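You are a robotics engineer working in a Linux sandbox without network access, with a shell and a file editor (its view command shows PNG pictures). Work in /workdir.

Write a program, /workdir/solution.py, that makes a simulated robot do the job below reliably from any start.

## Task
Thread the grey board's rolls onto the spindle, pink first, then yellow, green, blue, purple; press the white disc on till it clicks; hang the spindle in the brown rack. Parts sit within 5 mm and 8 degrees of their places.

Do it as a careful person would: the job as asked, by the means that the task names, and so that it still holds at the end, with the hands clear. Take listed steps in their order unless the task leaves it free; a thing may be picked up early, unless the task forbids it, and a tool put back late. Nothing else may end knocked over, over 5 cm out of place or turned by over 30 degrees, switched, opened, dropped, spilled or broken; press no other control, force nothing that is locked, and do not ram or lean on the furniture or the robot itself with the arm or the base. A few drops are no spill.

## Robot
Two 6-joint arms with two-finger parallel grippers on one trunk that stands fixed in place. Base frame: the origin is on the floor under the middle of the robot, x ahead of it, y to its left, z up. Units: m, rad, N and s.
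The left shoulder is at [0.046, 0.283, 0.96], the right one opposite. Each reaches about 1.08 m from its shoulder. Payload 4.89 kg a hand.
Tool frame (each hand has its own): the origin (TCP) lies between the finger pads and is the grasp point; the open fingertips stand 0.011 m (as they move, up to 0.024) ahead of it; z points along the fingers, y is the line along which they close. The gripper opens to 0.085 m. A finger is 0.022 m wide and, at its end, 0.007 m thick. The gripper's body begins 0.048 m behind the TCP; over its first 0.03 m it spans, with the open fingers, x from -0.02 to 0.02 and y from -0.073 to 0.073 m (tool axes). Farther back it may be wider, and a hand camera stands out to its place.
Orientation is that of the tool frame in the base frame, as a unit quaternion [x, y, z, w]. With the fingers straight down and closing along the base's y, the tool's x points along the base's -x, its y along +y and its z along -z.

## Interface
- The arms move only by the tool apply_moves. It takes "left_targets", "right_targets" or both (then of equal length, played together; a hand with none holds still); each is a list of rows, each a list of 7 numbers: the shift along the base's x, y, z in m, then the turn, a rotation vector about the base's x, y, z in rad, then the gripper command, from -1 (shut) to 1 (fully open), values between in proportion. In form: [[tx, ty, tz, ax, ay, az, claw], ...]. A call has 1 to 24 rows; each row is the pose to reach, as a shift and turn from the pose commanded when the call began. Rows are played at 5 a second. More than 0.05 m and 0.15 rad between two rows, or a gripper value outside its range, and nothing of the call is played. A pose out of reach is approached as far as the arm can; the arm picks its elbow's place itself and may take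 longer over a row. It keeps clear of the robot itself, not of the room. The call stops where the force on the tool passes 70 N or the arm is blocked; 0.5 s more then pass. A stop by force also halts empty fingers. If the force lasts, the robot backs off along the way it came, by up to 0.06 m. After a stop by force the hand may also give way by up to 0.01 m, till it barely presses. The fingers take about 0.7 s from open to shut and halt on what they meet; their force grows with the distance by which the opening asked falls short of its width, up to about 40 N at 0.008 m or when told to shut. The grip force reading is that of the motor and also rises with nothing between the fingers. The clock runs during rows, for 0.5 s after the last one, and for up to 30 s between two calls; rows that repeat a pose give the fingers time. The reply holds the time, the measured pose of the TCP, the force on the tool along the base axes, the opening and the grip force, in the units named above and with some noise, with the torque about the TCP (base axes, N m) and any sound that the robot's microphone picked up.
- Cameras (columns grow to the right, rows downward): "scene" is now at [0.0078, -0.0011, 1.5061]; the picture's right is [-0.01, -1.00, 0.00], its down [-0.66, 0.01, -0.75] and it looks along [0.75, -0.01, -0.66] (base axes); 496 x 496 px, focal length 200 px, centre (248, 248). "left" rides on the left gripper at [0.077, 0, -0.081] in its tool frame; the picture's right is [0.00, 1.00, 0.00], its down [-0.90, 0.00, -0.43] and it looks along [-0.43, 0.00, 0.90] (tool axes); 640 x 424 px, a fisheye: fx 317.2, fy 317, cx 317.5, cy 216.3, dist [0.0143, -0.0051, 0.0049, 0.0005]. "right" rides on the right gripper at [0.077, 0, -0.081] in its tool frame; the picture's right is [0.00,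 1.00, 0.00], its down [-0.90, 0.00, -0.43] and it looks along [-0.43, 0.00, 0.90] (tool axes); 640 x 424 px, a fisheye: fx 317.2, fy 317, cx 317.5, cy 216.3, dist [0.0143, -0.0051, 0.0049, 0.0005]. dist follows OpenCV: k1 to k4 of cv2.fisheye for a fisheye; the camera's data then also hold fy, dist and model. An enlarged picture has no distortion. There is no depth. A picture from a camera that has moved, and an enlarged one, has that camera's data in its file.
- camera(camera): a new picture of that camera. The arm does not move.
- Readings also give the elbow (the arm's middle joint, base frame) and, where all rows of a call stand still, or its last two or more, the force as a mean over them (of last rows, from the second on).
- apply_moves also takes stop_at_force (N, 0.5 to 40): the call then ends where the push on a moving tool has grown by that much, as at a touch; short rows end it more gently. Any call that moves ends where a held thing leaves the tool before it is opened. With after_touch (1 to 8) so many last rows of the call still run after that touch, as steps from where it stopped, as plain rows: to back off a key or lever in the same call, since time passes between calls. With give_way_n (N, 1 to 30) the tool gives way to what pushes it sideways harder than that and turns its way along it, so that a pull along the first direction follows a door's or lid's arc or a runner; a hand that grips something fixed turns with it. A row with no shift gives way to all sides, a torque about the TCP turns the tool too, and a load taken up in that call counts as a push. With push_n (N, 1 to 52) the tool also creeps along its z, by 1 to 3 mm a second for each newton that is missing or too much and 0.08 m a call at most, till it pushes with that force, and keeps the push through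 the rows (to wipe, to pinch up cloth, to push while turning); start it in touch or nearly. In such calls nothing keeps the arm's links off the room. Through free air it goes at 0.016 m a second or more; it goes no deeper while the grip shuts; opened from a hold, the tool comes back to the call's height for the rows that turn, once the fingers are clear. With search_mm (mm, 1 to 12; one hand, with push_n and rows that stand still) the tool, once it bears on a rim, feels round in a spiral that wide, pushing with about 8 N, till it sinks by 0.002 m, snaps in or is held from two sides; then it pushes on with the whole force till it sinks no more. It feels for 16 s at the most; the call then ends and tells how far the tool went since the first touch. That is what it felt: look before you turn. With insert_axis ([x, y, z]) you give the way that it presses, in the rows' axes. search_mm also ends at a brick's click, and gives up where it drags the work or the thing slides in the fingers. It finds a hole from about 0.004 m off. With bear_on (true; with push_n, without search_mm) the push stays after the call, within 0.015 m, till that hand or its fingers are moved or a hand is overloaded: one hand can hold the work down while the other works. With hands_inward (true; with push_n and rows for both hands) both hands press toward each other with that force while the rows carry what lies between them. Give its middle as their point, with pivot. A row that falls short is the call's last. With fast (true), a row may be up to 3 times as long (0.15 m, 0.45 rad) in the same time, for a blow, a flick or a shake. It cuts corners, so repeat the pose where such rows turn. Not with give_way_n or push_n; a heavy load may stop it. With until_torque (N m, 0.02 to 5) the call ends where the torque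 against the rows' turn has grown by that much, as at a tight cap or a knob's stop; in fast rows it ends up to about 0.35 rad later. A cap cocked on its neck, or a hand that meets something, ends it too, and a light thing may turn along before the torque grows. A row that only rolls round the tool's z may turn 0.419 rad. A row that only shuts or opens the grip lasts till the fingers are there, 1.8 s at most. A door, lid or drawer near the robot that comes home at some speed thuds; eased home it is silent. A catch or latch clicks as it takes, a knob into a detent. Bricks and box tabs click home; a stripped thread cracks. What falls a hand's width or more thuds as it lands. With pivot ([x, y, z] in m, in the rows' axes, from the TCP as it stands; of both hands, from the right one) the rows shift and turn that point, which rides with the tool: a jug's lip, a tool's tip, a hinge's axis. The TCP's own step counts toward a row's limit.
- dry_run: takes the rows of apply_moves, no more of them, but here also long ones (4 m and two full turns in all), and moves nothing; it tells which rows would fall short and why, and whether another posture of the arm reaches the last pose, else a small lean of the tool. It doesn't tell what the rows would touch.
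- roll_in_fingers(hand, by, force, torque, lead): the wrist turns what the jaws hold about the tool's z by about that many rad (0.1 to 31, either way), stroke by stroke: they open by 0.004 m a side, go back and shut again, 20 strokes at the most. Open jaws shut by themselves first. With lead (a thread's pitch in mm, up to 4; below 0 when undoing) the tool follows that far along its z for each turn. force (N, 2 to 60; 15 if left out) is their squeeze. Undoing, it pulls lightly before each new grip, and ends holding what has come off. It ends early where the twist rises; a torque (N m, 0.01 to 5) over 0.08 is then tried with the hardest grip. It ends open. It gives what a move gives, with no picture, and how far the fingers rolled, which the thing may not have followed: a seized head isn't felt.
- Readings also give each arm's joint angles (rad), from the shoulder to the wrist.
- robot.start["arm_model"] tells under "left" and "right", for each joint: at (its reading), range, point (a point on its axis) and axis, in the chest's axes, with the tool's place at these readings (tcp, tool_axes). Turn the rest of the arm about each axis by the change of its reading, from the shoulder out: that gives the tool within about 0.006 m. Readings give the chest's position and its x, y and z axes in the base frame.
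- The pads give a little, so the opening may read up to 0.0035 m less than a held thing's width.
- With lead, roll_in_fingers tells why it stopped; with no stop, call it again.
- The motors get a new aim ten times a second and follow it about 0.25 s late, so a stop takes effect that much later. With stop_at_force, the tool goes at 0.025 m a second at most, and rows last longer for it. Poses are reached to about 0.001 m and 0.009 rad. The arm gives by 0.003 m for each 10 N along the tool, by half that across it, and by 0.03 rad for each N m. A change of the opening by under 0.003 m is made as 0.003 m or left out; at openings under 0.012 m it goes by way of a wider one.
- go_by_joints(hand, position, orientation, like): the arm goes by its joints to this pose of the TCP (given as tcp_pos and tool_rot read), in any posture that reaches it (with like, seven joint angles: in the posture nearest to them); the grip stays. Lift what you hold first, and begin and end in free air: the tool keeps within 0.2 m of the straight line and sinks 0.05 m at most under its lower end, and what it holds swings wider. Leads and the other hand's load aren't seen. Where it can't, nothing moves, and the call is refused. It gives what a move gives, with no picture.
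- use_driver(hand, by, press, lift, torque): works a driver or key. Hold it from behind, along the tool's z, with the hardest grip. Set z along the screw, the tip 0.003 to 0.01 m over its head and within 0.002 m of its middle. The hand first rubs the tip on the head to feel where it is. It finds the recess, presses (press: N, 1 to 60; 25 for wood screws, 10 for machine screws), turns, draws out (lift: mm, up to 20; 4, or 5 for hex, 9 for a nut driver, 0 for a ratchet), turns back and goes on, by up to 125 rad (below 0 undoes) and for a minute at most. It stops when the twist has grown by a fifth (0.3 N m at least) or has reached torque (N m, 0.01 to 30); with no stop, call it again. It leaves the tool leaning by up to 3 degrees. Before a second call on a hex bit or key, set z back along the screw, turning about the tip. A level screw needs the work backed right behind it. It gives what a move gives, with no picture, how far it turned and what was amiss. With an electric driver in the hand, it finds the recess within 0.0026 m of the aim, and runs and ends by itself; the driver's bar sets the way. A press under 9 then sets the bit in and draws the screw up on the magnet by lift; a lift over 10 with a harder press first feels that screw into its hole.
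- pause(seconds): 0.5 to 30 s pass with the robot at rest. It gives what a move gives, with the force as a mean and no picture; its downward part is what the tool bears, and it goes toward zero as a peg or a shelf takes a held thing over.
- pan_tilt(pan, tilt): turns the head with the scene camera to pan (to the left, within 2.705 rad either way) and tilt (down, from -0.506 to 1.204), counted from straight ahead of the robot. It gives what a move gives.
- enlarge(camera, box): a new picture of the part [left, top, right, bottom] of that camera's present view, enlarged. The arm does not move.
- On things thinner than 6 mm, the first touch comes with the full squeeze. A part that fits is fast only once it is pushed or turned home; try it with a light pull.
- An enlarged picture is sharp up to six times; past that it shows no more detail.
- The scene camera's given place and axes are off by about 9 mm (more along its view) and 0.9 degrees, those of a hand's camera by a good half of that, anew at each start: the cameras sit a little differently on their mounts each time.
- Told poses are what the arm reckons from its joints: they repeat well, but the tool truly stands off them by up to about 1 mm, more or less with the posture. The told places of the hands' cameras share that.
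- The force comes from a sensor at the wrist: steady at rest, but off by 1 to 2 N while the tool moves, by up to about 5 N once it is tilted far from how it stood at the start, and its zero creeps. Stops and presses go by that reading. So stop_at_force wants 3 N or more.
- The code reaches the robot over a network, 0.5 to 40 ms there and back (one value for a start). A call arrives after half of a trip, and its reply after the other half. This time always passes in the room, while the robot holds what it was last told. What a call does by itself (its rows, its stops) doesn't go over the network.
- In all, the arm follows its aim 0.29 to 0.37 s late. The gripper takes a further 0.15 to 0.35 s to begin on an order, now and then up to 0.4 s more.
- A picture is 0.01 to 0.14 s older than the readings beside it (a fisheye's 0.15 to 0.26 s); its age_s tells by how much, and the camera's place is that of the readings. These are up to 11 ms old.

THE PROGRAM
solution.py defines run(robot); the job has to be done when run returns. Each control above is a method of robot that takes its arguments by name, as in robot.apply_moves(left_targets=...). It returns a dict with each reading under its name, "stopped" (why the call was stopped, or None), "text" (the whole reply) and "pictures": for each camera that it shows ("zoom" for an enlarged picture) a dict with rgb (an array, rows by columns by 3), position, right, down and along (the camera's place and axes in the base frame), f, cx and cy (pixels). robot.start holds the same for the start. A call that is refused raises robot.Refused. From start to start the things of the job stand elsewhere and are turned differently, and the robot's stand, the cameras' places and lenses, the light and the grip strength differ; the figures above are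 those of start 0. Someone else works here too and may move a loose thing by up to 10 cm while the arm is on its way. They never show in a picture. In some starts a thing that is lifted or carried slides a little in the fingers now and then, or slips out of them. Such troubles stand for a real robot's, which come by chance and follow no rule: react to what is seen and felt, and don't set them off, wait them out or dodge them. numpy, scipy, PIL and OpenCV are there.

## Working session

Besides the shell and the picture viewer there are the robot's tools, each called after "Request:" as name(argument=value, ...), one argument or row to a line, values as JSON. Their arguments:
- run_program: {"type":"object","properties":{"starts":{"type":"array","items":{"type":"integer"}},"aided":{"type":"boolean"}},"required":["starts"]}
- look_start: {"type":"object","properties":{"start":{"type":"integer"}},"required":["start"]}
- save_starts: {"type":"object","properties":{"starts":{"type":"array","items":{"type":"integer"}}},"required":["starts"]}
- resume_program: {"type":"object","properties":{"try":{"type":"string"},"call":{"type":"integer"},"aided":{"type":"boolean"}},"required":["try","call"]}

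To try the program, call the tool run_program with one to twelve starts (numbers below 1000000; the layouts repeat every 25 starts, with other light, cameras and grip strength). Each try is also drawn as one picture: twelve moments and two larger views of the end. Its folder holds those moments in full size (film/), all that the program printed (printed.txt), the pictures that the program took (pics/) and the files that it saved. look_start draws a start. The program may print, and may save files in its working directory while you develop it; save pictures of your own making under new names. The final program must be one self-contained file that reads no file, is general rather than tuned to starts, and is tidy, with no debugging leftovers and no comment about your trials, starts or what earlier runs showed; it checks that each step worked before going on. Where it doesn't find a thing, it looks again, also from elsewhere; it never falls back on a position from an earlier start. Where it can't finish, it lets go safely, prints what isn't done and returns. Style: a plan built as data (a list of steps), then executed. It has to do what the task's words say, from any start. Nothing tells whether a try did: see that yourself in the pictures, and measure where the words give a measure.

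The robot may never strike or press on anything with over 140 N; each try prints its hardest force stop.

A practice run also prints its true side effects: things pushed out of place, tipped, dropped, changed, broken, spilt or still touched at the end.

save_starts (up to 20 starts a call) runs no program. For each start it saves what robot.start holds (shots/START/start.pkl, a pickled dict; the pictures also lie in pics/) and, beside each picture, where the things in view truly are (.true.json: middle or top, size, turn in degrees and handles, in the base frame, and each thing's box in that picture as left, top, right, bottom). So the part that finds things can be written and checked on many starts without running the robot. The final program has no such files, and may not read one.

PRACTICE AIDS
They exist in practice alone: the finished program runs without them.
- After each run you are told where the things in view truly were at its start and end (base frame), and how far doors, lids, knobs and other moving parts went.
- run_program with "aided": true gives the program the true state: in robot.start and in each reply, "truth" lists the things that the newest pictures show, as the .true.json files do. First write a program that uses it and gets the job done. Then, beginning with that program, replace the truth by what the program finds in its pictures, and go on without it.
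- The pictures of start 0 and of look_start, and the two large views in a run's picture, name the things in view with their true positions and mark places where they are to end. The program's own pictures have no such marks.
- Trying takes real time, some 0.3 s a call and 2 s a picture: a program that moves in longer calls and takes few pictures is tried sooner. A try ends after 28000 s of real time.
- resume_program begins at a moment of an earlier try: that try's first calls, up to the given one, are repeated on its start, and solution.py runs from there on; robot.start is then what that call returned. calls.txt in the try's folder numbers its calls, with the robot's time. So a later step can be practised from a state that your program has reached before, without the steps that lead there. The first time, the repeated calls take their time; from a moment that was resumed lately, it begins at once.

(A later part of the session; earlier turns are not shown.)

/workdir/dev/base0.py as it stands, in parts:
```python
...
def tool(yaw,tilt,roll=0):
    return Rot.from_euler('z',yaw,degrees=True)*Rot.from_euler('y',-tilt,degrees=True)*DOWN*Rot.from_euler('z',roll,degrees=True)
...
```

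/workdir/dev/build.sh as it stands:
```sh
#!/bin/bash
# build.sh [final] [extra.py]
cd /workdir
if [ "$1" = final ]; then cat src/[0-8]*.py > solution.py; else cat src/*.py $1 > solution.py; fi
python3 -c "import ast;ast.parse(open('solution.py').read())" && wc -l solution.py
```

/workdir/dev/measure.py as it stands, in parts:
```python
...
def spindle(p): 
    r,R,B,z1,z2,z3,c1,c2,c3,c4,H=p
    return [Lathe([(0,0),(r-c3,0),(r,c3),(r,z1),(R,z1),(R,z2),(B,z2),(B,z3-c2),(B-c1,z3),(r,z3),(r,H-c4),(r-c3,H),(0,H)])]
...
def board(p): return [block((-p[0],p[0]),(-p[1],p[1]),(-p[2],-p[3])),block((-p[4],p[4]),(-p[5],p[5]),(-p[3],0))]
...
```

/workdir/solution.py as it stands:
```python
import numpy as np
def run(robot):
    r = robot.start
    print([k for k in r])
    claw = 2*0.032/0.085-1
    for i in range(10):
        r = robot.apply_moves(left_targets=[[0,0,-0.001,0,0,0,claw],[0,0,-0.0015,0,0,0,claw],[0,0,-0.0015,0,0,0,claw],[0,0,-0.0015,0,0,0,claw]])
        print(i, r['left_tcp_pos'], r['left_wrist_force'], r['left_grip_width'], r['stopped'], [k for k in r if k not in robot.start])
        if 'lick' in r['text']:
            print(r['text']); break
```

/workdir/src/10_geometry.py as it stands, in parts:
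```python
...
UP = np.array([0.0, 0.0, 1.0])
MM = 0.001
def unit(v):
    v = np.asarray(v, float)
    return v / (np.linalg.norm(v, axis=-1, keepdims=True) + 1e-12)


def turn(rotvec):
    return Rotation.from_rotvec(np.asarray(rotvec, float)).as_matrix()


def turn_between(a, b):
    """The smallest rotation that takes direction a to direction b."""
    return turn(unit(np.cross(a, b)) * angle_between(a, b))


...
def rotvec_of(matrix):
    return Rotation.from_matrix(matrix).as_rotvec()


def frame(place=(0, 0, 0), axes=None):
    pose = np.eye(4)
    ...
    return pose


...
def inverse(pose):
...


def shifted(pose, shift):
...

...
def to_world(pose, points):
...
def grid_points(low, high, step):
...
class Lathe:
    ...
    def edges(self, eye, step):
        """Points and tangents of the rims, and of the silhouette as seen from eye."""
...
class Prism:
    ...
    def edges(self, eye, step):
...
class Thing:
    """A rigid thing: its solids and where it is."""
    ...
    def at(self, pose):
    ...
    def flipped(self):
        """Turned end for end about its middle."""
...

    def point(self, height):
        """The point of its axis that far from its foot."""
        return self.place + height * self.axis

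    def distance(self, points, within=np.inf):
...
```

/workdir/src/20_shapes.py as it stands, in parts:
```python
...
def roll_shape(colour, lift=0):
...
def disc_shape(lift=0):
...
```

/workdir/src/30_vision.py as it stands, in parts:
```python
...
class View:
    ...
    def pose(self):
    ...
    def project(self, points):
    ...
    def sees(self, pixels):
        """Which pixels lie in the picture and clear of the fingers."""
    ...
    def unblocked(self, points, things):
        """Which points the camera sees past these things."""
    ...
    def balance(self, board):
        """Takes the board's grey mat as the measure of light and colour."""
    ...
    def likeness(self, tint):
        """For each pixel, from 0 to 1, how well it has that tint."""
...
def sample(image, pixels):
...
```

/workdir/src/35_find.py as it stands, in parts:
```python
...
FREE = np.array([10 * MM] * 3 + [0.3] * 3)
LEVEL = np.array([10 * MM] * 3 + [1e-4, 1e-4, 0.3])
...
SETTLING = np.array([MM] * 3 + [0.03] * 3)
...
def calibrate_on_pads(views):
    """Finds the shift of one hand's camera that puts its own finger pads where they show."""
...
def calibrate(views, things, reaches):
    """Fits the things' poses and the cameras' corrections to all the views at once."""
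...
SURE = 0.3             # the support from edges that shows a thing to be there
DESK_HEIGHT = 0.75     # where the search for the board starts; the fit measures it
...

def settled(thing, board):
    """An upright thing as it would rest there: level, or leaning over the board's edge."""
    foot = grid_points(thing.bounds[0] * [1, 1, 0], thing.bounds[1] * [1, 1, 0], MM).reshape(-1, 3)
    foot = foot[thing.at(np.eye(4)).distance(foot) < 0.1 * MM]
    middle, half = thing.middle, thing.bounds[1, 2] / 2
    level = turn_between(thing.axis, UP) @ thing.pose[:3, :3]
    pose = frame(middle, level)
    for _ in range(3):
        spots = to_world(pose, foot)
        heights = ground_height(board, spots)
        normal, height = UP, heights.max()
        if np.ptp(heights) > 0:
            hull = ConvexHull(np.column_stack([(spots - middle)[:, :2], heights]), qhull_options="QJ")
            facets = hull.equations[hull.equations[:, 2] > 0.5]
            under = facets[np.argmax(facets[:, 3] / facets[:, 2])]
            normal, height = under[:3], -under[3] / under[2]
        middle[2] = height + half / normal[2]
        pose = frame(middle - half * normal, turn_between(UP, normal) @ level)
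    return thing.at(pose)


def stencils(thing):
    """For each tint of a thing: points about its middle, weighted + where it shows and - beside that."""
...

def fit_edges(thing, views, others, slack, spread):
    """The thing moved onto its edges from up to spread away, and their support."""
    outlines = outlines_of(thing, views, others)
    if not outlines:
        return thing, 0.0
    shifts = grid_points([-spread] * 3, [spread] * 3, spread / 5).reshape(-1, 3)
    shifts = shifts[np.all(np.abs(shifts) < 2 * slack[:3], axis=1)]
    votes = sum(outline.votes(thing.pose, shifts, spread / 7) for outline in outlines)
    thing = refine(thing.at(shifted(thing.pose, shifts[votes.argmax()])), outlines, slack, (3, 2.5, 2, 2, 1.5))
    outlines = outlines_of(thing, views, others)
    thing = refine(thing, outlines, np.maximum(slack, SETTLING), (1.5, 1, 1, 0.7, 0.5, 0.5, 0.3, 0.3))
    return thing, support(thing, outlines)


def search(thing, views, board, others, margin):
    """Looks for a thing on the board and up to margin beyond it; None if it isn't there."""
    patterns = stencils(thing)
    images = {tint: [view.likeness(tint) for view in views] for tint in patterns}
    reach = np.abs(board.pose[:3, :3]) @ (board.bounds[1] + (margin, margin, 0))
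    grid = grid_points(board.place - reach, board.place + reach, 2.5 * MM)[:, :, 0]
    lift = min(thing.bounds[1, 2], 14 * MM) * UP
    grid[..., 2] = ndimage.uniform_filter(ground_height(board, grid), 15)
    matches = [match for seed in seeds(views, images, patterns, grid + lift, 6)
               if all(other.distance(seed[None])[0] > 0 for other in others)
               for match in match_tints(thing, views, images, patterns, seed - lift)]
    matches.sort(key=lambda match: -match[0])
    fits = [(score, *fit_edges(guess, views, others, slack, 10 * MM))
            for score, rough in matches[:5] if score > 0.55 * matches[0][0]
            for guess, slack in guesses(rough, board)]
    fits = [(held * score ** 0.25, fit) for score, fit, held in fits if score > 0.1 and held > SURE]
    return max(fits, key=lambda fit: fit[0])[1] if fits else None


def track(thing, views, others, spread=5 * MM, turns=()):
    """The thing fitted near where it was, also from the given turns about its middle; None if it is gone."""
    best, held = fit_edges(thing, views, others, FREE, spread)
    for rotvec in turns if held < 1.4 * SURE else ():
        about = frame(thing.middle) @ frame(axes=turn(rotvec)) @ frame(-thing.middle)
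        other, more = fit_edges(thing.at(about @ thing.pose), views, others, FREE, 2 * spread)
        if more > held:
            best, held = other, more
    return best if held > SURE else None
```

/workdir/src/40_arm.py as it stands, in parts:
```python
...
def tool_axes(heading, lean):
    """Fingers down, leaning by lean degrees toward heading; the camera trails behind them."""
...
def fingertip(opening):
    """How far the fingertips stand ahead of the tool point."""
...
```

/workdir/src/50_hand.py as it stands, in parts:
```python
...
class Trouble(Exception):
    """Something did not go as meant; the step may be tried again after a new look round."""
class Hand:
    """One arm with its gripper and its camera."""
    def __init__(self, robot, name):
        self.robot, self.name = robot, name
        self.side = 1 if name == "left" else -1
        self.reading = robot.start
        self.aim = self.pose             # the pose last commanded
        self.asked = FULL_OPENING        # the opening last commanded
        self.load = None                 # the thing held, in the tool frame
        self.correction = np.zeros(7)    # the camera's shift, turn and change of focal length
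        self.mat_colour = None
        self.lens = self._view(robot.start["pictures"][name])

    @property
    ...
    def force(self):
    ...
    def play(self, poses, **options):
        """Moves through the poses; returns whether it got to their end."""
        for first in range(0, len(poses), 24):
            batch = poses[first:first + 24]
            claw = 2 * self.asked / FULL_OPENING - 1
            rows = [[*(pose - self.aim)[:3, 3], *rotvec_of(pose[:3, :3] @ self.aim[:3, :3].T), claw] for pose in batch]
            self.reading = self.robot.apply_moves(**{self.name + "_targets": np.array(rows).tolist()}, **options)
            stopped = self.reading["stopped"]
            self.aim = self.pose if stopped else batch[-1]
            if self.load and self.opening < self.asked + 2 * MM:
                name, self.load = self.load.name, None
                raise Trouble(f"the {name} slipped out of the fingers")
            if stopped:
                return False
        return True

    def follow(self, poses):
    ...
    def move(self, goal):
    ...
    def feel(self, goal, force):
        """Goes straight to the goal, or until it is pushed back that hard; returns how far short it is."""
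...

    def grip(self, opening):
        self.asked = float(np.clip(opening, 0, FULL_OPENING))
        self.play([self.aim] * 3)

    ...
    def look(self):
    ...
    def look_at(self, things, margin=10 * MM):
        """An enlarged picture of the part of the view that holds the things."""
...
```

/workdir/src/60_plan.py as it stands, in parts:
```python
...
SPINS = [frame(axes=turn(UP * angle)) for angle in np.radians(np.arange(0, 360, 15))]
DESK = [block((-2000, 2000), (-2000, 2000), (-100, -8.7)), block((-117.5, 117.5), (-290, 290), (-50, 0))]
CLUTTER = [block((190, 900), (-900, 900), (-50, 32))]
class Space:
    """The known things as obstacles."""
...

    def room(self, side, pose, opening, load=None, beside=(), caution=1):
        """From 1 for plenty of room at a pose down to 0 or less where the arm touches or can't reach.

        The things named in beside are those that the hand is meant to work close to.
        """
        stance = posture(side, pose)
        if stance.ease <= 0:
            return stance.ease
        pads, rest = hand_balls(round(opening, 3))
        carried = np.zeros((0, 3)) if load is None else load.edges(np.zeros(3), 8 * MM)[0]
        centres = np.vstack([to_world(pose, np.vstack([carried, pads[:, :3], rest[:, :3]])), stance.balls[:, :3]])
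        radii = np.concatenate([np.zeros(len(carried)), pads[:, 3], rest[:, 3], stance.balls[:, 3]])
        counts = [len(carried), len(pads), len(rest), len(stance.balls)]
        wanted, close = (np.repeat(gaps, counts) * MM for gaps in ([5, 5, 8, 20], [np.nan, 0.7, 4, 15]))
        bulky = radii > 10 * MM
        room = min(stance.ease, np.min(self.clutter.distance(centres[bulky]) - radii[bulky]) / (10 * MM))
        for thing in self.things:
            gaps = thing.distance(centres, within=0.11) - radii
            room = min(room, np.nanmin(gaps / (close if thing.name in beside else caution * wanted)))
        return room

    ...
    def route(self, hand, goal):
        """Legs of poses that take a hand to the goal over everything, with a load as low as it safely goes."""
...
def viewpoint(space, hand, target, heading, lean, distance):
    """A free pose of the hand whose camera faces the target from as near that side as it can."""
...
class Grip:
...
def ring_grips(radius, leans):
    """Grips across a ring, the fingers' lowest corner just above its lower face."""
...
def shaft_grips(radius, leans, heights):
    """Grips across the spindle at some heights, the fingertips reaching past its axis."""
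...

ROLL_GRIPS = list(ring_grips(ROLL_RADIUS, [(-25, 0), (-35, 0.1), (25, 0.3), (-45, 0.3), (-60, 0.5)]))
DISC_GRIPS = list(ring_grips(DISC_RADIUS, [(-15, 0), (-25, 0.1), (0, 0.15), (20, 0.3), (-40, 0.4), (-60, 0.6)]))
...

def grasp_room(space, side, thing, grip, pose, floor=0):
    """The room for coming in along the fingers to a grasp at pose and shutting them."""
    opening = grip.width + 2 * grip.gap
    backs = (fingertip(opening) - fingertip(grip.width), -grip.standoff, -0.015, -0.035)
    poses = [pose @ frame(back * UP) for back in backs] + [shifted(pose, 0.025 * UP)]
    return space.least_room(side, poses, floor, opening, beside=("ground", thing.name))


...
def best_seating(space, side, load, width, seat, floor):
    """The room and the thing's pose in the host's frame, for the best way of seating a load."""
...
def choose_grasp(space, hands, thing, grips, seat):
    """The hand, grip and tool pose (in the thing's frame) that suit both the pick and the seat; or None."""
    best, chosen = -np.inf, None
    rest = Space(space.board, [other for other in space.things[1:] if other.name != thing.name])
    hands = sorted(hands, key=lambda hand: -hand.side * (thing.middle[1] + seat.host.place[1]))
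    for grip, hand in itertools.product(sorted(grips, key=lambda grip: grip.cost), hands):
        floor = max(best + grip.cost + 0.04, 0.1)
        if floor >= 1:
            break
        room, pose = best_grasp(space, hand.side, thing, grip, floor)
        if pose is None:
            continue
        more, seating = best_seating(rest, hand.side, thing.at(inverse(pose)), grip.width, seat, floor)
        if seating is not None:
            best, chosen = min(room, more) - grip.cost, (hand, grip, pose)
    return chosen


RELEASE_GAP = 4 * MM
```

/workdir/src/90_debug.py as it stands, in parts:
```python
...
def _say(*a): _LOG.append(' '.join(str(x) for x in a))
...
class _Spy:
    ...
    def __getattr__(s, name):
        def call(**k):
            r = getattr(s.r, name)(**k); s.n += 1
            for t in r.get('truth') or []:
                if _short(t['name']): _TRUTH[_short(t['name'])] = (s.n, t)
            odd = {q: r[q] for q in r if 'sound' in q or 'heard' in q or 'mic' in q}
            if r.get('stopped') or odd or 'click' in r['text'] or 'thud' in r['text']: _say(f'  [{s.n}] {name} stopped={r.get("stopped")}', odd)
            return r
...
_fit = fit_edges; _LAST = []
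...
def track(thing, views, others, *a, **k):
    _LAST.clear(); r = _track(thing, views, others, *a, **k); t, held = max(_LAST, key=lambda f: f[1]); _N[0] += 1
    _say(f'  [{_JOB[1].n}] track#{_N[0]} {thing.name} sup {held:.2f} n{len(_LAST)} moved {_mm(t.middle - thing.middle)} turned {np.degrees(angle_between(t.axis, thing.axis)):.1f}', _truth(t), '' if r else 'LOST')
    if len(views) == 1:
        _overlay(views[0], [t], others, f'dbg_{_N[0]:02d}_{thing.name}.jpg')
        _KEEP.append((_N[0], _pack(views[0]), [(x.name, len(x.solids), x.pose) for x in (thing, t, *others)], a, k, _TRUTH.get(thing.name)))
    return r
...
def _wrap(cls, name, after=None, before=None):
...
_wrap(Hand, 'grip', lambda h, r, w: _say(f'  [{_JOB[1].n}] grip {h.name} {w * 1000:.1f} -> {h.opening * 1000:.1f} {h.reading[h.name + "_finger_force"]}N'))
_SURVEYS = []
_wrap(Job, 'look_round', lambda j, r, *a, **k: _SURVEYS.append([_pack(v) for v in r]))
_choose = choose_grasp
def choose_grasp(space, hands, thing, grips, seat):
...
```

```bash
cd /workdir; cat src/[0-5]*.py > solution.py; cat >> solution.py <<'EOF'
def run(robot):
    robot.start['pictures'] = robot.camera(camera='left')['pictures']
    h = Hand(robot, 'left')
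    def tr():
        return [(t['centre'], t['tilt']) for t in robot.camera(camera='left')['truth'] if t['name'] in ('end disc','wooden spindle')]
    h.asked = 0.032
    print(tr())
    h.grip(0.048)
    print(tr())
    h.move(shifted(h.aim, 0.04*UP))
    top = np.array([0.8147, 0.0645, 0.7609+0.103])
    x = h.aim[:3,0]
    heading = np.degrees(np.arctan2(-x[1], -x[0]))
    g = frame(top + (0.0244+0.02)*UP, tool_axes(heading, 0))
    h.move(g); h.grip(0.016)
    h.feel(shifted(g, -0.022*UP), 5)
    print(h.pose[:3,3], h.force, h.opening)
    for i in range(14):
        h.play([shifted(h.aim, -0.002*UP)] + [shifted(h.aim, -0.004*UP)]*3)
        r = h.reading
        print(i, r['left_tcp_pos'], r['left_wrist_force'], r['left_grip_width'], r['stopped'], r.get('heard'))
        if r.get('heard'): print(r['text'][:600])
        if h.force[2] > 48: break
    h.move(g)
    print(tr())
    h.move(shifted(g, 0.05*UP))
EOF
```

```text
(no output)
```

Request:
resume_program(
  try="009_start1",
  call=154,
  aided=true,
)

```text
start 1: the program ran to its end; ended at 411 s after 18 calls; force stops 0; side effects: none; picture: runs/011_start1/film.png
truly, at the start (base frame, m): walnut tape rack middle [0.765, -0.256, 0.791], turned -25.0 degrees; wooden spindle middle [0.889, 0.236, 0.816], turned 71.0 degrees; pink washi roll middle [0.831, 0.017, 0.766], turned 8.0 degrees; yellow washi roll middle [0.906, -0.25, 0.766], turned 4.0 degrees; green washi roll middle [0.796, 0.253, 0.766], turned 137.0 degrees; blue washi roll middle [0.684, -0.028, 0.766], turned 126.0 degrees; purple washi roll middle [0.8, 0.166, 0.766], turned 158.0 degrees; end disc middle [0.885, 0.129, 0.763], turned 125.0 degrees
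truly, at the end (base frame, m): walnut tape rack middle [0.765, -0.256, 0.791], turned -25.0 degrees; wooden spindle middle [0.815, 0.065, 0.818], turned 110.0 degrees; pink washi roll middle [0.815, 0.064, 0.784], turned -20.0 degrees; yellow washi roll middle [0.815, 0.064, 0.799], turned 94.0 degrees; green washi roll middle [0.815, 0.065, 0.814], turned -34.0 degrees; blue washi roll middle [0.814, 0.065, 0.829], turned 137.0 degrees; purple washi roll middle [0.815, 0.065, 0.844], turned 146.0 degrees; end disc middle [0.815, 0.065, 0.86], turned 109.0 degrees; grey craft board middle [0.796, -0.01, 0.761], turned -89.0 degrees; curl of backing paper middle [1.016, 0.012, 0.753], its own corners [[1.045, 0.022, 0.75], [0.997, -0.015, 0.75], [0.997, -0.015, 0.756], [1.045, 0.022, 0.756]], 77% lying open; pen cap middle [0.949, 0.29, 0.756], turned -88.0 degrees; bead page marker middle [1.042, -0.071, 0.755], turned to 0.4 degrees (shut -100.0, open 100.0); bead page marker middle [1.043, -0.088, 0.755], turned to 0.4 degrees (shut -100.0, open 100.0); black journal pen middle [0.947, 0.344, 0.755], turned -88.0 degrees; torn length of washi tape middle [1.124, -0.044, 0.767], its own corners [[1.131, -0.014, 0.755], [1.148, -0.035, 0.755], [1.148, -0.035, 0.778], [1.131, -0.014, 0.778]], 19% lying open; vintage label tape roll middle [1.126, -0.042, 0.767], turned -88.0 degrees
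truly, parts that move: bead page marker turns from -100 (shut) to 100 (open) degrees: 0.4 at the start, 0.4 to 0.4 on the way, 0.4 at the end; bead page marker turns from -100 (shut) to 100 (open) degrees: 0.4 at the start, 0.4 to 0.4 on the way, 0.4 at the end
[([0.815, 0.065, 0.818], 0), ([0.815, 0.065, 0.861], 0)]
[([0.815, 0.065, 0.818], 0), ([0.815, 0.065, 0.861], 0)]
[0.815  0.0644 0.8892] [ 0.6 -0.7  1.1] 0.016
0 [0.8152, 0.0643, 0.8891] [0.0, -0.5, 7.5] 0.016 None None
1 [0.8155, 0.0641, 0.8889] [-1.3, -0.1, 14.5] 0.016 None None
2 [0.8155, 0.0639, 0.8876] [-2.6, 0.8, 20.5] 0.016 None snap
clock: 402.1
left_tcp_pos: [0.8155, 0.0639, 0.8876]
left_tool_rot: [1.0, 0.022, 0.002, -0.001]
left_wrist_force: [-2.6, 0.8, 20.5]
left_mean force: [-2.53, 0.77, 20.21]
left_torque: [0.1, 0.3, 0.0]
left_grip_width: 0.016
left_finger_force: 0.2
left_joint angles: [0.279, 0.932, 0.0, 0.853, 1.787, 1.573, -2.819]
left_elbow: [0.3859, 0.3191, 1.2127]
right_tcp_pos: [0.4697, -0.4802, 1.0496]
right_tool_rot: [0.002, 1.0, 0.002, 0.003]
right_wrist_force: [-0.3, -0.1, 0.5]
right_mean force: [-0.26, -0.05, 0.51]
right_torque: [0.01, -0.04, -0.02]
right_grip_width: 0.0524
right_finger_force: 0.2
right_j
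3 [0.8155, 0.0638, 0.8876] [-3.4, 1.1, 27.2] 0.0165 None None
4 [0.8157, 0.0637, 0.8876] [-4.6, 1.5, 34.4] 0.0165 None None
5 [0.8155, 0.0639, 0.8876] [-3.4, 0.2, 40.9] 0.0165 None None
6 [0.8156, 0.0639, 0.8875] [-4.1, 0.3, 48.1] 0.0168 None None
[([0.815, 0.065, 0.818], 0), ([0.815, 0.065, 0.86], 0)]
```

```bash
cd /workdir; cp -r src src_v1; python3 - <<'EOF'
import re
def sub(path, a, b, n=1):
    s = open(path).read()
    assert s.count(a) >= 1, (path, a)
    open(path, 'w').write(s.replace(a, b) if n == 0 else s.replace(a, b, n))
p='src/35_find.py'
sub(p, '''def fit_edges(thing, views, others, slack, spread):''', '''def fit_edges(thing, views, others, slack, spread, settling=0):''')
sub(p, "np.maximum(slack, SETTLING)", "np.maximum(slack, settling)")
sub(p, "fit_edges(guess, views, others, slack, 10 * MM))", "fit_edges(guess, views, others, slack, 10 * MM, SETTLING))")
s=open(p).read()
i=s.index('def track(')
s=s[:i]+'''def tint_share(thing, views, others):
    """How much of what the views show of a thing has its tints."""
    shares = []
    for (tint, (points, weights)), view in itertools.product(stencils(thing).items(), views):
        points = thing.middle + points[weights > 0] @ thing.pose[:3, :3].T
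        unlike = [solid for solid in thing.solids if solid.tint != tint]
        in_front = [*others, Thing(thing.name, unlike, thing.pose)] if unlike else others
        points = points[view.sees(view.project(points)) & view.unblocked(points, in_front)]
        if tint != "hole" and len(points):
            shares.append(sample(view.likeness(tint), view.project(points)))
    return float(np.concatenate(shares).mean()) if shares else 0.0


def track(thing, views, others, slack=FREE, turns=()):
    """The thing fitted near where it was, also from the given turns about its middle; None if it is gone."""
    best, held = fit_edges(thing, views, others, slack, 5 * MM)
    for rotvec in turns if held < 1.5 * SURE else ():
        about = frame(thing.middle) @ frame(axes=turn(rotvec)) @ frame(-thing.middle)
        other, more = fit_edges(thing.at(about @ thing.pose), views, others, slack, 10 * MM)
        if more > held:
            best, held = other, more
    return best if held > SURE and tint_share(best, views, others) > 0.1 else None
'''
open(p,'w').write(s)

p='src/50_hand.py'
sub(p, '''        self.mat_colour = None
        self.lens''', '''        self.mat_colour = None
        self.sounds = []                 # what was heard while it moved
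        self.lens''')
sub(p, '''            stopped = self.reading["stopped"]
''', '''            stopped = self.reading["stopped"]
            self.sounds.append(self.reading.get("heard", ""))
''')
sub(p, '''    def grip(self, opening):''', '''    def press(self, direction, limit, until):
        """Pushes harder and harder, straight along the direction, up to a force or until it is done."""
        start, unloaded = self.aim, self.force
        while (push := self.force - unloaded) @ direction > -limit and (self.aim - start)[:3, 3] @ direction < 0.05:
            done = until()
            sideways = push - (push @ direction) * direction
            self.follow([shifted(self.aim, 2.5 * MM * direction + 0.2 * MM * sideways)])
            if done:
                break
        self.move(start)

    def grip(self, opening):''')

p='src/60_plan.py'
sub(p, '''

RELEASE_GAP = 4 * MM
''', '''

def resting_places(space, thing):
    """Poses in which a thing lies flat on the board, those farthest from the other things first."""
    if thing.name == "spindle":
        slope = 0.079 if len(thing.solids) == 1 else 0
        rests = [turn(UP * heading) @ turn((0, np.pi / 2 + slope, 0)) for heading in np.radians(range(0, 360, 30))]
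    else:
        rests = [np.eye(3), turn((np.pi, 0, 0))]
    spots = grid_points((-0.06, -0.22, 0), (0.06, 0.22, 0), 0.02).reshape(-1, 3)
    found = []
    for axes in rests:
        points = thing.at(frame(axes=axes)).edges(np.zeros(3), 6 * MM)[0]
        offset = -np.append(points.mean(axis=0)[:2], points[:, 2].min())
        points = to_world(space.board.pose, (points + offset)[::6] + spots[:, None])
        gaps = np.min([other.distance(points, 0.03).min(axis=1) for other in space.things[1:]], axis=0)
        found += [(gaps[i], frame(spots[i] + offset, axes)) for i in np.argsort(-gaps)[:12:4]]
    return [pose for _, pose in sorted(found, key=lambda pair: -pair[0])]


def viewing_pose(space, hand, mouth):
    """A pose near the mouth of a seat from which the load hides little of its host."""
    aside = -unit(mouth[:3, 0] * (1 - UP))
    choices = [shifted(mouth, far * turn(UP * angle) @ aside + 0.012 * UP)
               for far in (0.035, 0.02, 0) for angle in (0, 0.8, -0.8)]
    return max(choices, key=lambda pose: min(space.room(hand.side, pose, hand.opening, hand.load), 0.5))


def way_out(space, hand, direction):
    """The nearest pose along the direction where the open hand stands clear of everything."""
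    choices = [shifted(hand.aim, far * direction) for far in np.arange(0.04, 0.125, 0.01)]
    return max(choices, key=lambda pose: min(space.room(hand.side, pose, hand.opening, caution=3), 0.9))
''')
sub(p, '''DESK = [block''', '''RELEASE_GAP = 4 * MM
DESK = [block''')
sub(p, '''    def room(self, side''', '''    def without(self, name):
        return Space(self.board, [thing for thing in self.things[1:] if thing.name != name])

    def room(self, side''')
sub(p, '''    rest = Space(space.board, [other for other in space.things[1:] if other.name != thing.name])
''', '''    rest = space.without(thing.name)
''')
s=open(p).read()
i=s.index('ROLL_GRIPS ='); j=s.index('def grasp_room')
s=s[:i]+'''def pressing_grips(leans):
    """Poses over the spindle with a fingertip on the disc at either side of the pin."""
    for lean, cost in leans:
        axes = tool_axes(0, lean)
        place = (DISC_SEAT + DISC_WIDTH + 5 * MM) * UP - axes @ (np.sign(lean) * PAD_HALF_WIDTH, 0, fingertip(0))
        yield Grip(frame(place, axes), 10 * MM, 4 * MM, 0.05, cost)


ALL_LEANS = [(lean * way, abs(lean - 90) / 300) for way in (-1, 1) for lean in range(30, 151, 15)]
ROLL_GRIPS = list(ring_grips(ROLL_RADIUS, [(-25, 0), (-35, 0.1), (25, 0.3), (-45, 0.3), (-60, 0.5)]))
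DISC_GRIPS = list(ring_grips(DISC_RADIUS, [(-15, 0), (-25, 0.1), (0, 0.15), (20, 0.3), (-40, 0.4), (-60, 0.6)]))
BARE_GRIPS = list(shaft_grips(BARREL_RADIUS, [(-25, 0), (25, 0.1), (-65, 0.2), (45, 0.2), (-80, 0.3), (-45, 0.35),
                                              (60, 0.35)], (62, 76, 48)))
LOADED_GRIPS = list(shaft_grips(ROLL_RADIUS, [(60, 0), (52, 0.05), (68, 0.1), (45, 0.2), (-65, 0.4), (-75, 0.4),
                                              (80, 0.3), (-55, 0.5), (-90, 0.5)], (61, 69, 53)))
BARE_SHIFTING_GRIPS = list(shaft_grips(BARREL_RADIUS, ALL_LEANS, (52, 40)))
LOADED_SHIFTING_GRIPS = list(shaft_grips(ROLL_RADIUS, ALL_LEANS, (61,)))
PRESSING_GRIPS = list(pressing_grips([(0, 0), (-12, 0.1), (12, 0.15), (-25, 0.25), (25, 0.3), (-40, 0.5)]))


@dataclass
class Seat:
    """Where a thing is to go."""
    host: Thing          # what takes it; the way in runs down this thing's axis
    poses: list          # of the thing in the host's frame, best first; its spin is free
    entry: float         # the length of the way in
    leeway: float        # how far short of home it may be let go

    def holds(self, thing):
        homes = [thing.at(self.host.pose @ pose) for pose in self.poses]
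        return any(np.linalg.norm(home.middle - thing.middle) < 5 * MM and home.axis @ thing.axis > 0.985
                   for home in homes)


def ring_seat(spindle, ring, lift, leeway):
    """The seat of a ring on the spindle, either face up."""
    home = ring.at(frame(lift * UP))
    return Seat(spindle, [home.pose, home.flipped().pose], SPINDLE_LENGTH + 6 * MM - lift, leeway)


'''+s[j:]
open(p,'w').write(s)
EOF
cat > src/70_job.py <<'EOF'
# ---------------------------------------------------------------- the job's skills

SURVEY = [  # from the board's middle: ahead and outward; the hand's heading outward, its lean; the distance
    (0.00, 0.00, -25, 5, 0.38), (-0.03, 0.19, 0, 5, 0.36), (0.00, 0.21, 70, -5, 0.31),
    (0.02, 0.17, 0, -20, 0.35), (0.13, 0.06, -15, 15, 0.34), (0.00, 0.10, -80, 0, 0.32),
]
WIDER_SURVEY = [
    (-0.12, 0.08, 0, -15, 0.32), (-0.08, 0.33, 30, 0, 0.34), (0.12, 0.33, 30, 10, 0.34), (0.22, 0.12, 0, 25, 0.34),
]
SPOTS_AHEAD = [(0.75, 0.12), (0.75, 0.4), (0.95, 0.2), (0.55, 0.2)]   # where each hand looks for the board
TIPS = [(0.3, 0, 0), (-0.3, 0, 0), (0, 0.3, 0), (0, -0.3, 0)]
NUDGES = np.array([(0, 0, 0), (0, 0, 0), (1.5, 0, 0), (-1.5, 0, 0), (0, 1.5, 0), (0, -1.5, 0)]) * MM
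TOUCH, HARDEST_PRESS = 5, 52   # N


class Job:
    """What is known about the things, and the skills that move them."""

    def __init__(self, robot):
        self.hands = [Hand(robot, "left"), Hand(robot, "right")]
        self.board = None
        self.shapes = {name: SHAPES[name] for name in ("rack", "spindle", *COLOURS, "disc", "socket")}
        self.things = {}     # those that are at rest in a known place, by name

    def others(self, *names):
        return [thing for thing in self.things.values() if thing.name not in names]

    def space(self):
        return Space(self.board, self.things.values())

    # ---- moving about

    def travel(self, hand, goal):
        for leg in self.space().route(hand, goal):
            hand.follow(leg)

    def park(self, hand):
        goal = frame((0.47, 0.48 * hand.side, 1.05), tool_axes(0, 0))
        if np.linalg.norm((goal - hand.aim)[:3, 3]) > 0.01:
            self.travel(hand, goal)

    def make_way(self, hand):
        self.park(self.hands[hand is self.hands[0]])

    def pictures_from(self, target, viewpoints):
        """Pictures round a target from each viewpoint by the right hand, then mirrored by the left."""
        views = []
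        for hand, (ahead, outward, heading, lean, distance) in itertools.product(self.hands[::-1], viewpoints):
            aim = target + (ahead, outward * hand.side, 0)
            pose = viewpoint(self.space(), hand, aim, heading * hand.side, lean, distance)
            if pose is not None:
                self.make_way(hand)
                self.travel(hand, pose)
                views.append(hand.look())
                views[-1].balance(self.board)
                hand.mat_colour = views[-1].mat_colour
        return views

    # ---- looking

    def find_board(self):
        self.board = Thing("board", SHAPES["board"], frame((0.8, 0, DESK_HEIGHT + BOARD_THICKNESS)))
        views = []
        for ahead, outward in SPOTS_AHEAD:
            views += self.pictures_from(DESK_HEIGHT * UP, [(ahead, outward, 0, -5, 0.4)])
            if board := find_board(views):
                self.board = board
                return
        raise Trouble("the grey board is not to be seen")

    def take_stock(self):
        """Looks over the whole board with both hands and finds every thing."""
        views = self.pictures_from(self.board.place, SURVEY)
        for hand in self.hands:
            calibrate_on_pads([view for view in views if view.correction is hand.correction][:4])
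        calibrate(views, [self.board], (8, 8, 6, 6, 4, 4, 3, 3, 2, 2, 1.5, 1, 1))
        found = {name: track(thing, views, self.others(name), turns=TIPS) for name, thing in self.things.items()}
        self.things = {name: thing for name, thing in found.items() if thing}
        if self.seek(views, 0.06) and self.seek(views, 0.15):
            views += self.pictures_from(self.board.place, WIDER_SURVEY)
            if self.seek(views, 0.15) and (missing := self.seek(views, 0.3)):
                raise Trouble(f"not to be seen: {', '.join(missing)}")
        calibrate(views, [self.board, *self.things.values()], (2, 1.5, 1.5, 1, 1, 1))
        self.things["socket"] = settled(self.things["socket"], self.board)

    def seek(self, views, margin):
        """Searches for the things whose places are not known; returns the names of those still missing."""
        for name, solids in self.shapes.items():
            if name not in self.things:
                if found := search(Thing(name, solids, np.eye(4)), views, self.board, self.others(), margin):
                    self.things[name] = found
        return [name for name in self.shapes if name not in self.things]

    def locate(self, name, view, others):
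        """Notes where a picture shows a thing that is at rest. What the socket holds upright is fitted upright."""
        thing = self.things[name]
        if name == "socket" or name == "spindle" and self.socket_seat().holds(thing):
            found = track(levelled(thing), [view], others, LEVEL)
        else:
            found = track(thing, [view], others, turns=TIPS)
        if found is None:
            raise Trouble(f"the {name} is not where it was")
        self.things[name] = found
        return found

    def check(self, hand, name):
        return self.locate(name, hand.look_at([self.things[name]]), self.others(name))

    def sight(self, hand, host):
        """Sees in one picture how the load lies in the fingers and where its host is."""
        load = hand.load.at(hand.pose @ hand.load.pose)
        view = hand.look_at([load, host])
        load = track(load, [view], self.others(), turns=np.outer((-0.5, -0.25, 0.25, 0.5), view.tool[:3, 1]))
        if load is None:
            raise Trouble(f"the {hand.load.name} does not show in the fingers")
        hand.load = load.at(inverse(view.tool) @ load.pose)
        return self.locate(host.name, view, [load, *self.others(host.name)])

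    # ---- picking up and putting down

    def come_to(self, name, hand, grip, pose):
        """Brings the hand before a thing and looks at it; returns the tool's pose for the grip."""
        back = frame(-grip.standoff * UP)
        self.make_way(hand)
        hand.grip(grip.width + 2 * grip.gap)
        self.travel(hand, self.things[name].pose @ pose @ back)
        thing = self.check(hand, name)
        if grasp_room(self.space(), hand.side, thing, grip, thing.pose @ pose, -9) < -1:
            raise Trouble(f"the {name} lies otherwise than it seemed")
        hand.move(thing.pose @ pose @ back)
        return thing.pose @ pose

    def pick_up(self, name, hand, grip, pose):
        grasp = self.come_to(name, hand, grip, pose)
        before = hand.aim
        if hand.feel(grasp, TOUCH + 1) > 1.5 * MM:
            hand.move(before)
            raise Trouble(f"the fingers met something on their way to the {name}")
        hand.grip(grip.width - 8 * MM)
        if abs(hand.opening - grip.width) > 4 * MM:
            hand.grip(grip.width + 2 * grip.gap)
            hand.move(before)
            raise Trouble(f"the fingers did not close on the {name}")
        thing = self.things.pop(name)
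        hand.load = thing.at(inverse(hand.pose) @ thing.pose)
        hand.move(shifted(hand.aim, 0.025 * UP))
        return hand

    def shift(self, name, grips, seat):
        """Lays a thing down afresh, where one of the grips can take it to its seat."""
        thing, rest = self.things[name], self.space().without(name)
        places = (pose for pose in resting_places(rest, thing)
                  if self.choose(thing.at(self.board.pose @ pose), grips, seat))
        halt = Seat(self.board, list(itertools.islice(places, 8)), 0.02, 0.02)
        if name == "spindle":
            grips = BARE_SHIFTING_GRIPS if len(thing.solids) == 1 else LOADED_SHIFTING_GRIPS
        choice = self.choose(thing, grips, halt)
        if choice is None:
            raise Trouble(f"neither hand can take the {name} as it lies")
        hand = self.pick_up(name, *choice)
        self.lay_down(hand, halt)
        self.check(hand, name)

    def choose(self, thing, grips, seat):
        return choose_grasp(Space(self.board, [thing, *self.others(thing.name)]), self.hands, thing, grips, seat)

    def seating(self, hand, seat):
        _, seating = best_seating(self.space(), hand.side, hand.load, hand.opening, seat, 0)
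        if seating is None:
            raise Trouble(f"the {hand.load.name} cannot be set down as it is held")
        return seating

    def lay_down(self, hand, halt):
        resting = self.board.pose @ self.seating(hand, halt)
        home = resting @ inverse(hand.load.pose)
        self.travel(hand, shifted(home, halt.entry * UP))
        hand.feel(shifted(home, -8 * MM * UP), TOUCH)
        self.let_go(hand, resting, UP)

    def insert(self, hand, seat):
        """Lines the load up with its seat by sight, lowers it in by feel and lets go."""
        for nudge in NUDGES:
            seating = self.seating(hand, seat)
            mouth = shifted(seat.host.pose @ seating @ inverse(hand.load.pose), seat.entry * seat.host.axis)
            self.travel(hand, viewing_pose(self.space(), hand, mouth))
            seat.host = self.sight(hand, seat.host)
            home, axis = seat.host.pose @ frame(nudge) @ seating @ inverse(hand.load.pose), seat.host.axis
            hand.move(shifted(home, seat.entry * axis))
            if hand.feel(shifted(home, -1.5 * MM * axis), TOUCH) < seat.leeway + 1.5 * MM:
                return self.let_go(hand, seat.host.pose @ seating, axis)
            hand.move(shifted(home, seat.entry * axis))
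        raise Trouble(f"the {hand.load.name} does not go home on the {seat.host.name}")

    def let_go(self, hand, resting, direction):
        thing, hand.load = hand.load.at(resting), None
        self.things[thing.name] = thing
        hand.grip(hand.opening + 2 * RELEASE_GAP + MM)
        hand.move(way_out(self.space(), hand, direction))

    def put(self, name, grips, seat):
        """Gets a thing into its seat, unless it is there, and sees that it is."""
        if seat.holds(self.things[name]):
            return
        choice = self.choose(self.things[name], grips, seat)
        if choice is None:
            self.shift(name, grips, seat)
            choice = self.choose(self.things[name], grips, seat)
        if choice is None:
            raise Trouble(f"neither hand can take the {name} to the {seat.host.name}")
        hand = self.pick_up(name, *choice)
        self.insert(hand, seat)
        if not seat.holds(self.check(hand, name)):
            raise Trouble(f"the {name} does not sit right on the {seat.host.name}")

    def mount(self, name, solid):
        """From here on the thing counts as a part of the spindle."""
        del self.shapes[name], self.things[name]
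        self.shapes["spindle"] = [*self.shapes["spindle"], solid]
        self.things["spindle"] = Thing("spindle", self.shapes["spindle"], self.things["spindle"].pose)

    def put_loads_down(self):
        for hand in self.hands:
            if hand.load:
                self.lay_down(hand, Seat(self.board, resting_places(self.space(), hand.load), 0.02, 0.02))

    # ---- the steps

    def socket_seat(self):
        return Seat(self.things["socket"], [frame((SOCKET_HEIGHT - PIN_LENGTH) * UP)], PIN_LENGTH + 5 * MM, 3.5 * MM)

    def stand_spindle(self):
        self.put("spindle", BARE_GRIPS, self.socket_seat())

    def thread(self, colour):
        lift = FLANGE_TOP + COLOURS.index(colour) * ROLL_WIDTH
        seat = ring_seat(self.things["spindle"], self.things[colour], lift, DISC_SEAT - 8 * MM - lift)
        self.put(colour, ROLL_GRIPS, seat)
        self.mount(colour, roll_shape(colour, lift / MM))

    def set_disc_on(self):
        for hand in self.hands:
            hand.sounds.clear()
        self.put("disc", DISC_GRIPS, ring_seat(self.things["spindle"], self.things["disc"], DISC_SEAT, 8 * MM))
        self.mount("disc", disc_shape(DISC_SEAT / MM))

    def clicked(self):
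        return any("snap" in sound or "click" in sound for hand in self.hands for sound in hand.sounds)

    def press_disc(self):
        choice = self.choose(self.things["spindle"], PRESSING_GRIPS, None)
        if choice is None:
            raise Trouble("neither hand can press on the disc")
        hand = choice[0]
        over = self.come_to("spindle", *choice)
        hand.move(over)
        if not 0 < hand.feel(shifted(over, -9 * MM * UP), TOUCH) < 8 * MM:
            raise Trouble("the fingertips do not find the disc where it should be")
        hand.press(-UP, HARDEST_PRESS, self.clicked)
        hand.move(way_out(self.space(), hand, UP))
        if not self.clicked():
            raise Trouble("the disc does not click")

    def hang_spindle(self):
        middle = (PIN_LENGTH + DISC_SEAT + DISC_WIDTH) / 2
        poses = [frame((-way * middle, 0, HANG_HEIGHT), turn((0, way * np.pi / 2, 0))) for way in (1, -1)]
        self.put("spindle", LOADED_GRIPS, Seat(self.things["rack"], poses, 0.046, 5 * MM))

    def clear_hands(self):
        self.put_loads_down()
        for hand in self.hands:
            self.park(hand)


EOF
cat > src/80_run.py <<'EOF'
# ---------------------------------------------------------------- the plan

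PLAN = [  # what is done, the skill that does it, and whether a new look round comes before another attempt
    ("find the grey board", Job.find_board, False),
    ("find the things", Job.take_stock, False),
    ("stand the spindle in the board's socket", Job.stand_spindle, True),
    *[(f"thread the {colour} roll", functools.partial(Job.thread, colour=colour), True) for colour in COLOURS],
    ("set the white disc on", Job.set_disc_on, True),
    ("press the disc till it clicks", Job.press_disc, True),
    ("hang the spindle in the rack", Job.hang_spindle, True),
    ("take the hands away", Job.clear_hands, False),
]
ATTEMPTS = 6


def carry_out(robot, job, what, skill, look_again):
    """Returns whether the step was done."""
    for attempt in range(ATTEMPTS):
        try:
            if attempt and look_again:
                job.put_loads_down()
                job.take_stock()
            skill(job)
            return True
        except (Trouble, robot.Refused) as trouble:
            print(f"{what}: {trouble}")
    return False


def run(robot):
    job = Job(robot)
    for done, step in enumerate(PLAN):
        if not carry_out(robot, job, *step):
            carry_out(robot, job, *PLAN[-1])
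            print("not done:", "; ".join(what for what, *_ in PLAN[done:-1] or PLAN[-1:]))
            return
    print("done")
EOF
python3 - <<'EOF'
def sub(path, a, b, n=1):
    s = open(path).read()
    assert s.count(a) >= 1, (path, a)
    open(path, 'w').write(s.replace(a, b) if n == 0 else s.replace(a, b, n))
p='/workdir/src/60_plan.py'
sub(p, '''    """The hand, grip and tool pose (in the thing's frame) that suit both the pick and the seat; or None."""''', '''    """The hand, grip and tool pose (in the thing's frame) that suit the pick and the seat, if any; or None."""''')
sub(p, '''(thing.middle[1] + seat.host.place[1]))''', '''(thing.middle[1] + (seat.host.place[1] if seat else 0)))''')
sub(p, '''        if pose is None:
            continue
        more, seating = best_seating(rest, hand.side, thing.at(inverse(pose)), grip.width, seat, floor)
        if seating is not None:
            best, chosen = min(room, more) - grip.cost, (hand, grip, pose)
''', '''        if seat and pose is not None:
            room = min(room, best_seating(rest, hand.side, thing.at(inverse(pose)), grip.width, seat, floor)[0])
        if room > floor:
            best, chosen = room - grip.cost, (hand, grip, pose)
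''')
p='/workdir/src/35_find.py'
sub(p, '''def settled(thing, board):''', '''def levelled(thing):
    """A thing set upright about its middle."""
    return thing.turned(rotvec_of(turn_between(thing.axis, UP)))


def settled(thing, board):''')
sub(p, '''    level = turn_between(thing.axis, UP) @ thing.pose[:3, :3]
''', '''    level = levelled(thing).pose[:3, :3]
''')
sub(p, '''        about = frame(thing.middle) @ frame(axes=turn(rotvec)) @ frame(-thing.middle)
        other, more = fit_edges(thing.at(about @ thing.pose), views''', '''        other, more = fit_edges(thing.turned(rotvec), views''')
p='/workdir/src/10_geometry.py'
sub(p, '''    def point(self, height):
        """The point of its axis that far from its foot."""
        return self.place + height * self.axis
''', '''    def turned(self, rotvec):
        """Turned about its middle."""
        return self.at(frame(self.middle, turn(rotvec)) @ frame(-self.middle) @ self.pose)
''')
p='/workdir/src/90_debug.py'
sub(p, '''def fit_edges(thing, views, others, slack, spread):
    r = _fit(thing, views, others, slack, spread)''', '''def fit_edges(thing, views, others, slack, spread, *a):
    r = _fit(thing, views, others, slack, spread, *a)''')
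sub(p, "_wrap(Job, 'look_round',", "_wrap(Job, 'pictures_from',")
sub(p, '''sup {held:.2f} n{len(_LAST)}''', '''sup {held:.2f} tint {tint_share(t, views, others):.2f} n{len(_LAST)}''')
sub(p, '''stopped={r.get("stopped")}', odd)''', '''stopped={str(r.get("stopped")).replace("the force on the tool changed by as much as was asked", "TOUCH")[:44 if "as much as was asked" in str(r.get("stopped")) else 300]}', odd)''')
sub(p, '''_SURVEYS = []''', '''_wrap(Hand, 'press', lambda h, r, *a: _say(f'  [{_JOB[1].n}] pressed'))
_SURVEYS = []''')
EOF
grep -n "\.point(" src/*.py; echo >> src/80_run.py; echo >> src/80_run.py; dev/build.sh; sed -n 1,60p dev/t_plan.py
```

```text
1558 solution.py
from data import *; load(globals(),'00','10','20','30','35','40','50','60')
from multiprocessing import Pool
class H:
    def __init__(s,n): s.name=n; s.side=1 if n=='left' else -1
HS=[H('left'),H('right')]
def desc(sp,thing,r,seat):
    if r is None: return 'NONE'
    h,g,p=r; lean=np.degrees(np.arctan2(-g.pose[2,0],-g.pose[2,2]))
    rest=Space(sp.board,[o for o in sp.things[1:] if o.name!=thing.name])
    return f"{h.name[0]}{lean:.0f}/{g.cost:.2f}/{grasp_room(sp,h.side,thing,g,thing.pose@p):.1f}/{best_seating(rest,h.side,thing.at(inverse(p)),g.width,seat,0)[0]:.1f}"
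def one(a):
    k,f=a; L,T=pickle.load(open(f,'rb')); C,th=pickle.load(open(f[:-7]+'gt.pkl','rb')); W={n:Thing(n,SHAPES[n],p) for n,p in th}; b=W.pop('board'); t0=time.time()
    for n,t in T.items():
        n=short(n)
        if n and (n!='spindle' or t['tilt']<5): W[n]=settled(Thing(n,SHAPES[n],frame(np.array(t['centre'])-[0,0,SHAPES[n][-1].bounds[1,2]/2],turn(UP*np.radians(t['yaw'])))),b)
    W['socket']=settled(W['socket'],b); out=[]
    seat=Seat(W['socket'],[frame((0,0,2.2*MM))],.02); sp=Space(b,W.values())
    out.append(desc(sp,W['spindle'],choose_grasp(sp,HS,W['spindle'],BARE_GRIPS,seat),seat))
    S=W['spindle']=W['spindle'].at(W['socket'].pose@seat.poses[0])
    for i,c in enumerate(COLOURS):
        z=16+15*i; seat=Seat(W['spindle'],[frame((0,0,z*MM))],(122-z)*MM); sp=Space(b,W.values())
        out.append(desc(sp,W[c],choose_grasp(sp,HS,W[c],ROLL_GRIPS,seat),seat)); del W[c]
        W['spindle']=Thing('spindle',W['spindle'].solids+[roll_shape(c,z)],S.pose)
    seat=Seat(W['spindle'],[frame((0,0,94*MM))],28*MM); sp=Space(b,W.values())
    out.append(desc(sp,W['disc'],choose_grasp(sp,HS,W['disc'],DISC_GRIPS,seat),seat)); del W['disc']
    W['spindle']=Thing('spindle',W['spindle'].solids+[disc_shape(94)],S.pose)
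    seat=Seat(W['rack'],[frame((-w*.0574,0,.046),turn((0,w*np.pi/2,0))) for w in(1,-1)],.046); sp=Space(b,W.values())
    out.append(desc(sp,W['spindle'],choose_grasp(sp,HS,W['spindle'],LOADED_GRIPS,seat),seat))
    return f"{k} "+' '.join(o.replace('/0.00/1.0/1.0','') for o in out)+f" {time.time()-t0:.0f}s"
if __name__=='__main__':
    with Pool(2) as p: print('\n'.join(p.map(one,[a for a in logs() if len(sys.argv)<2 or str(a[0]) in sys.argv[1:]])))
```

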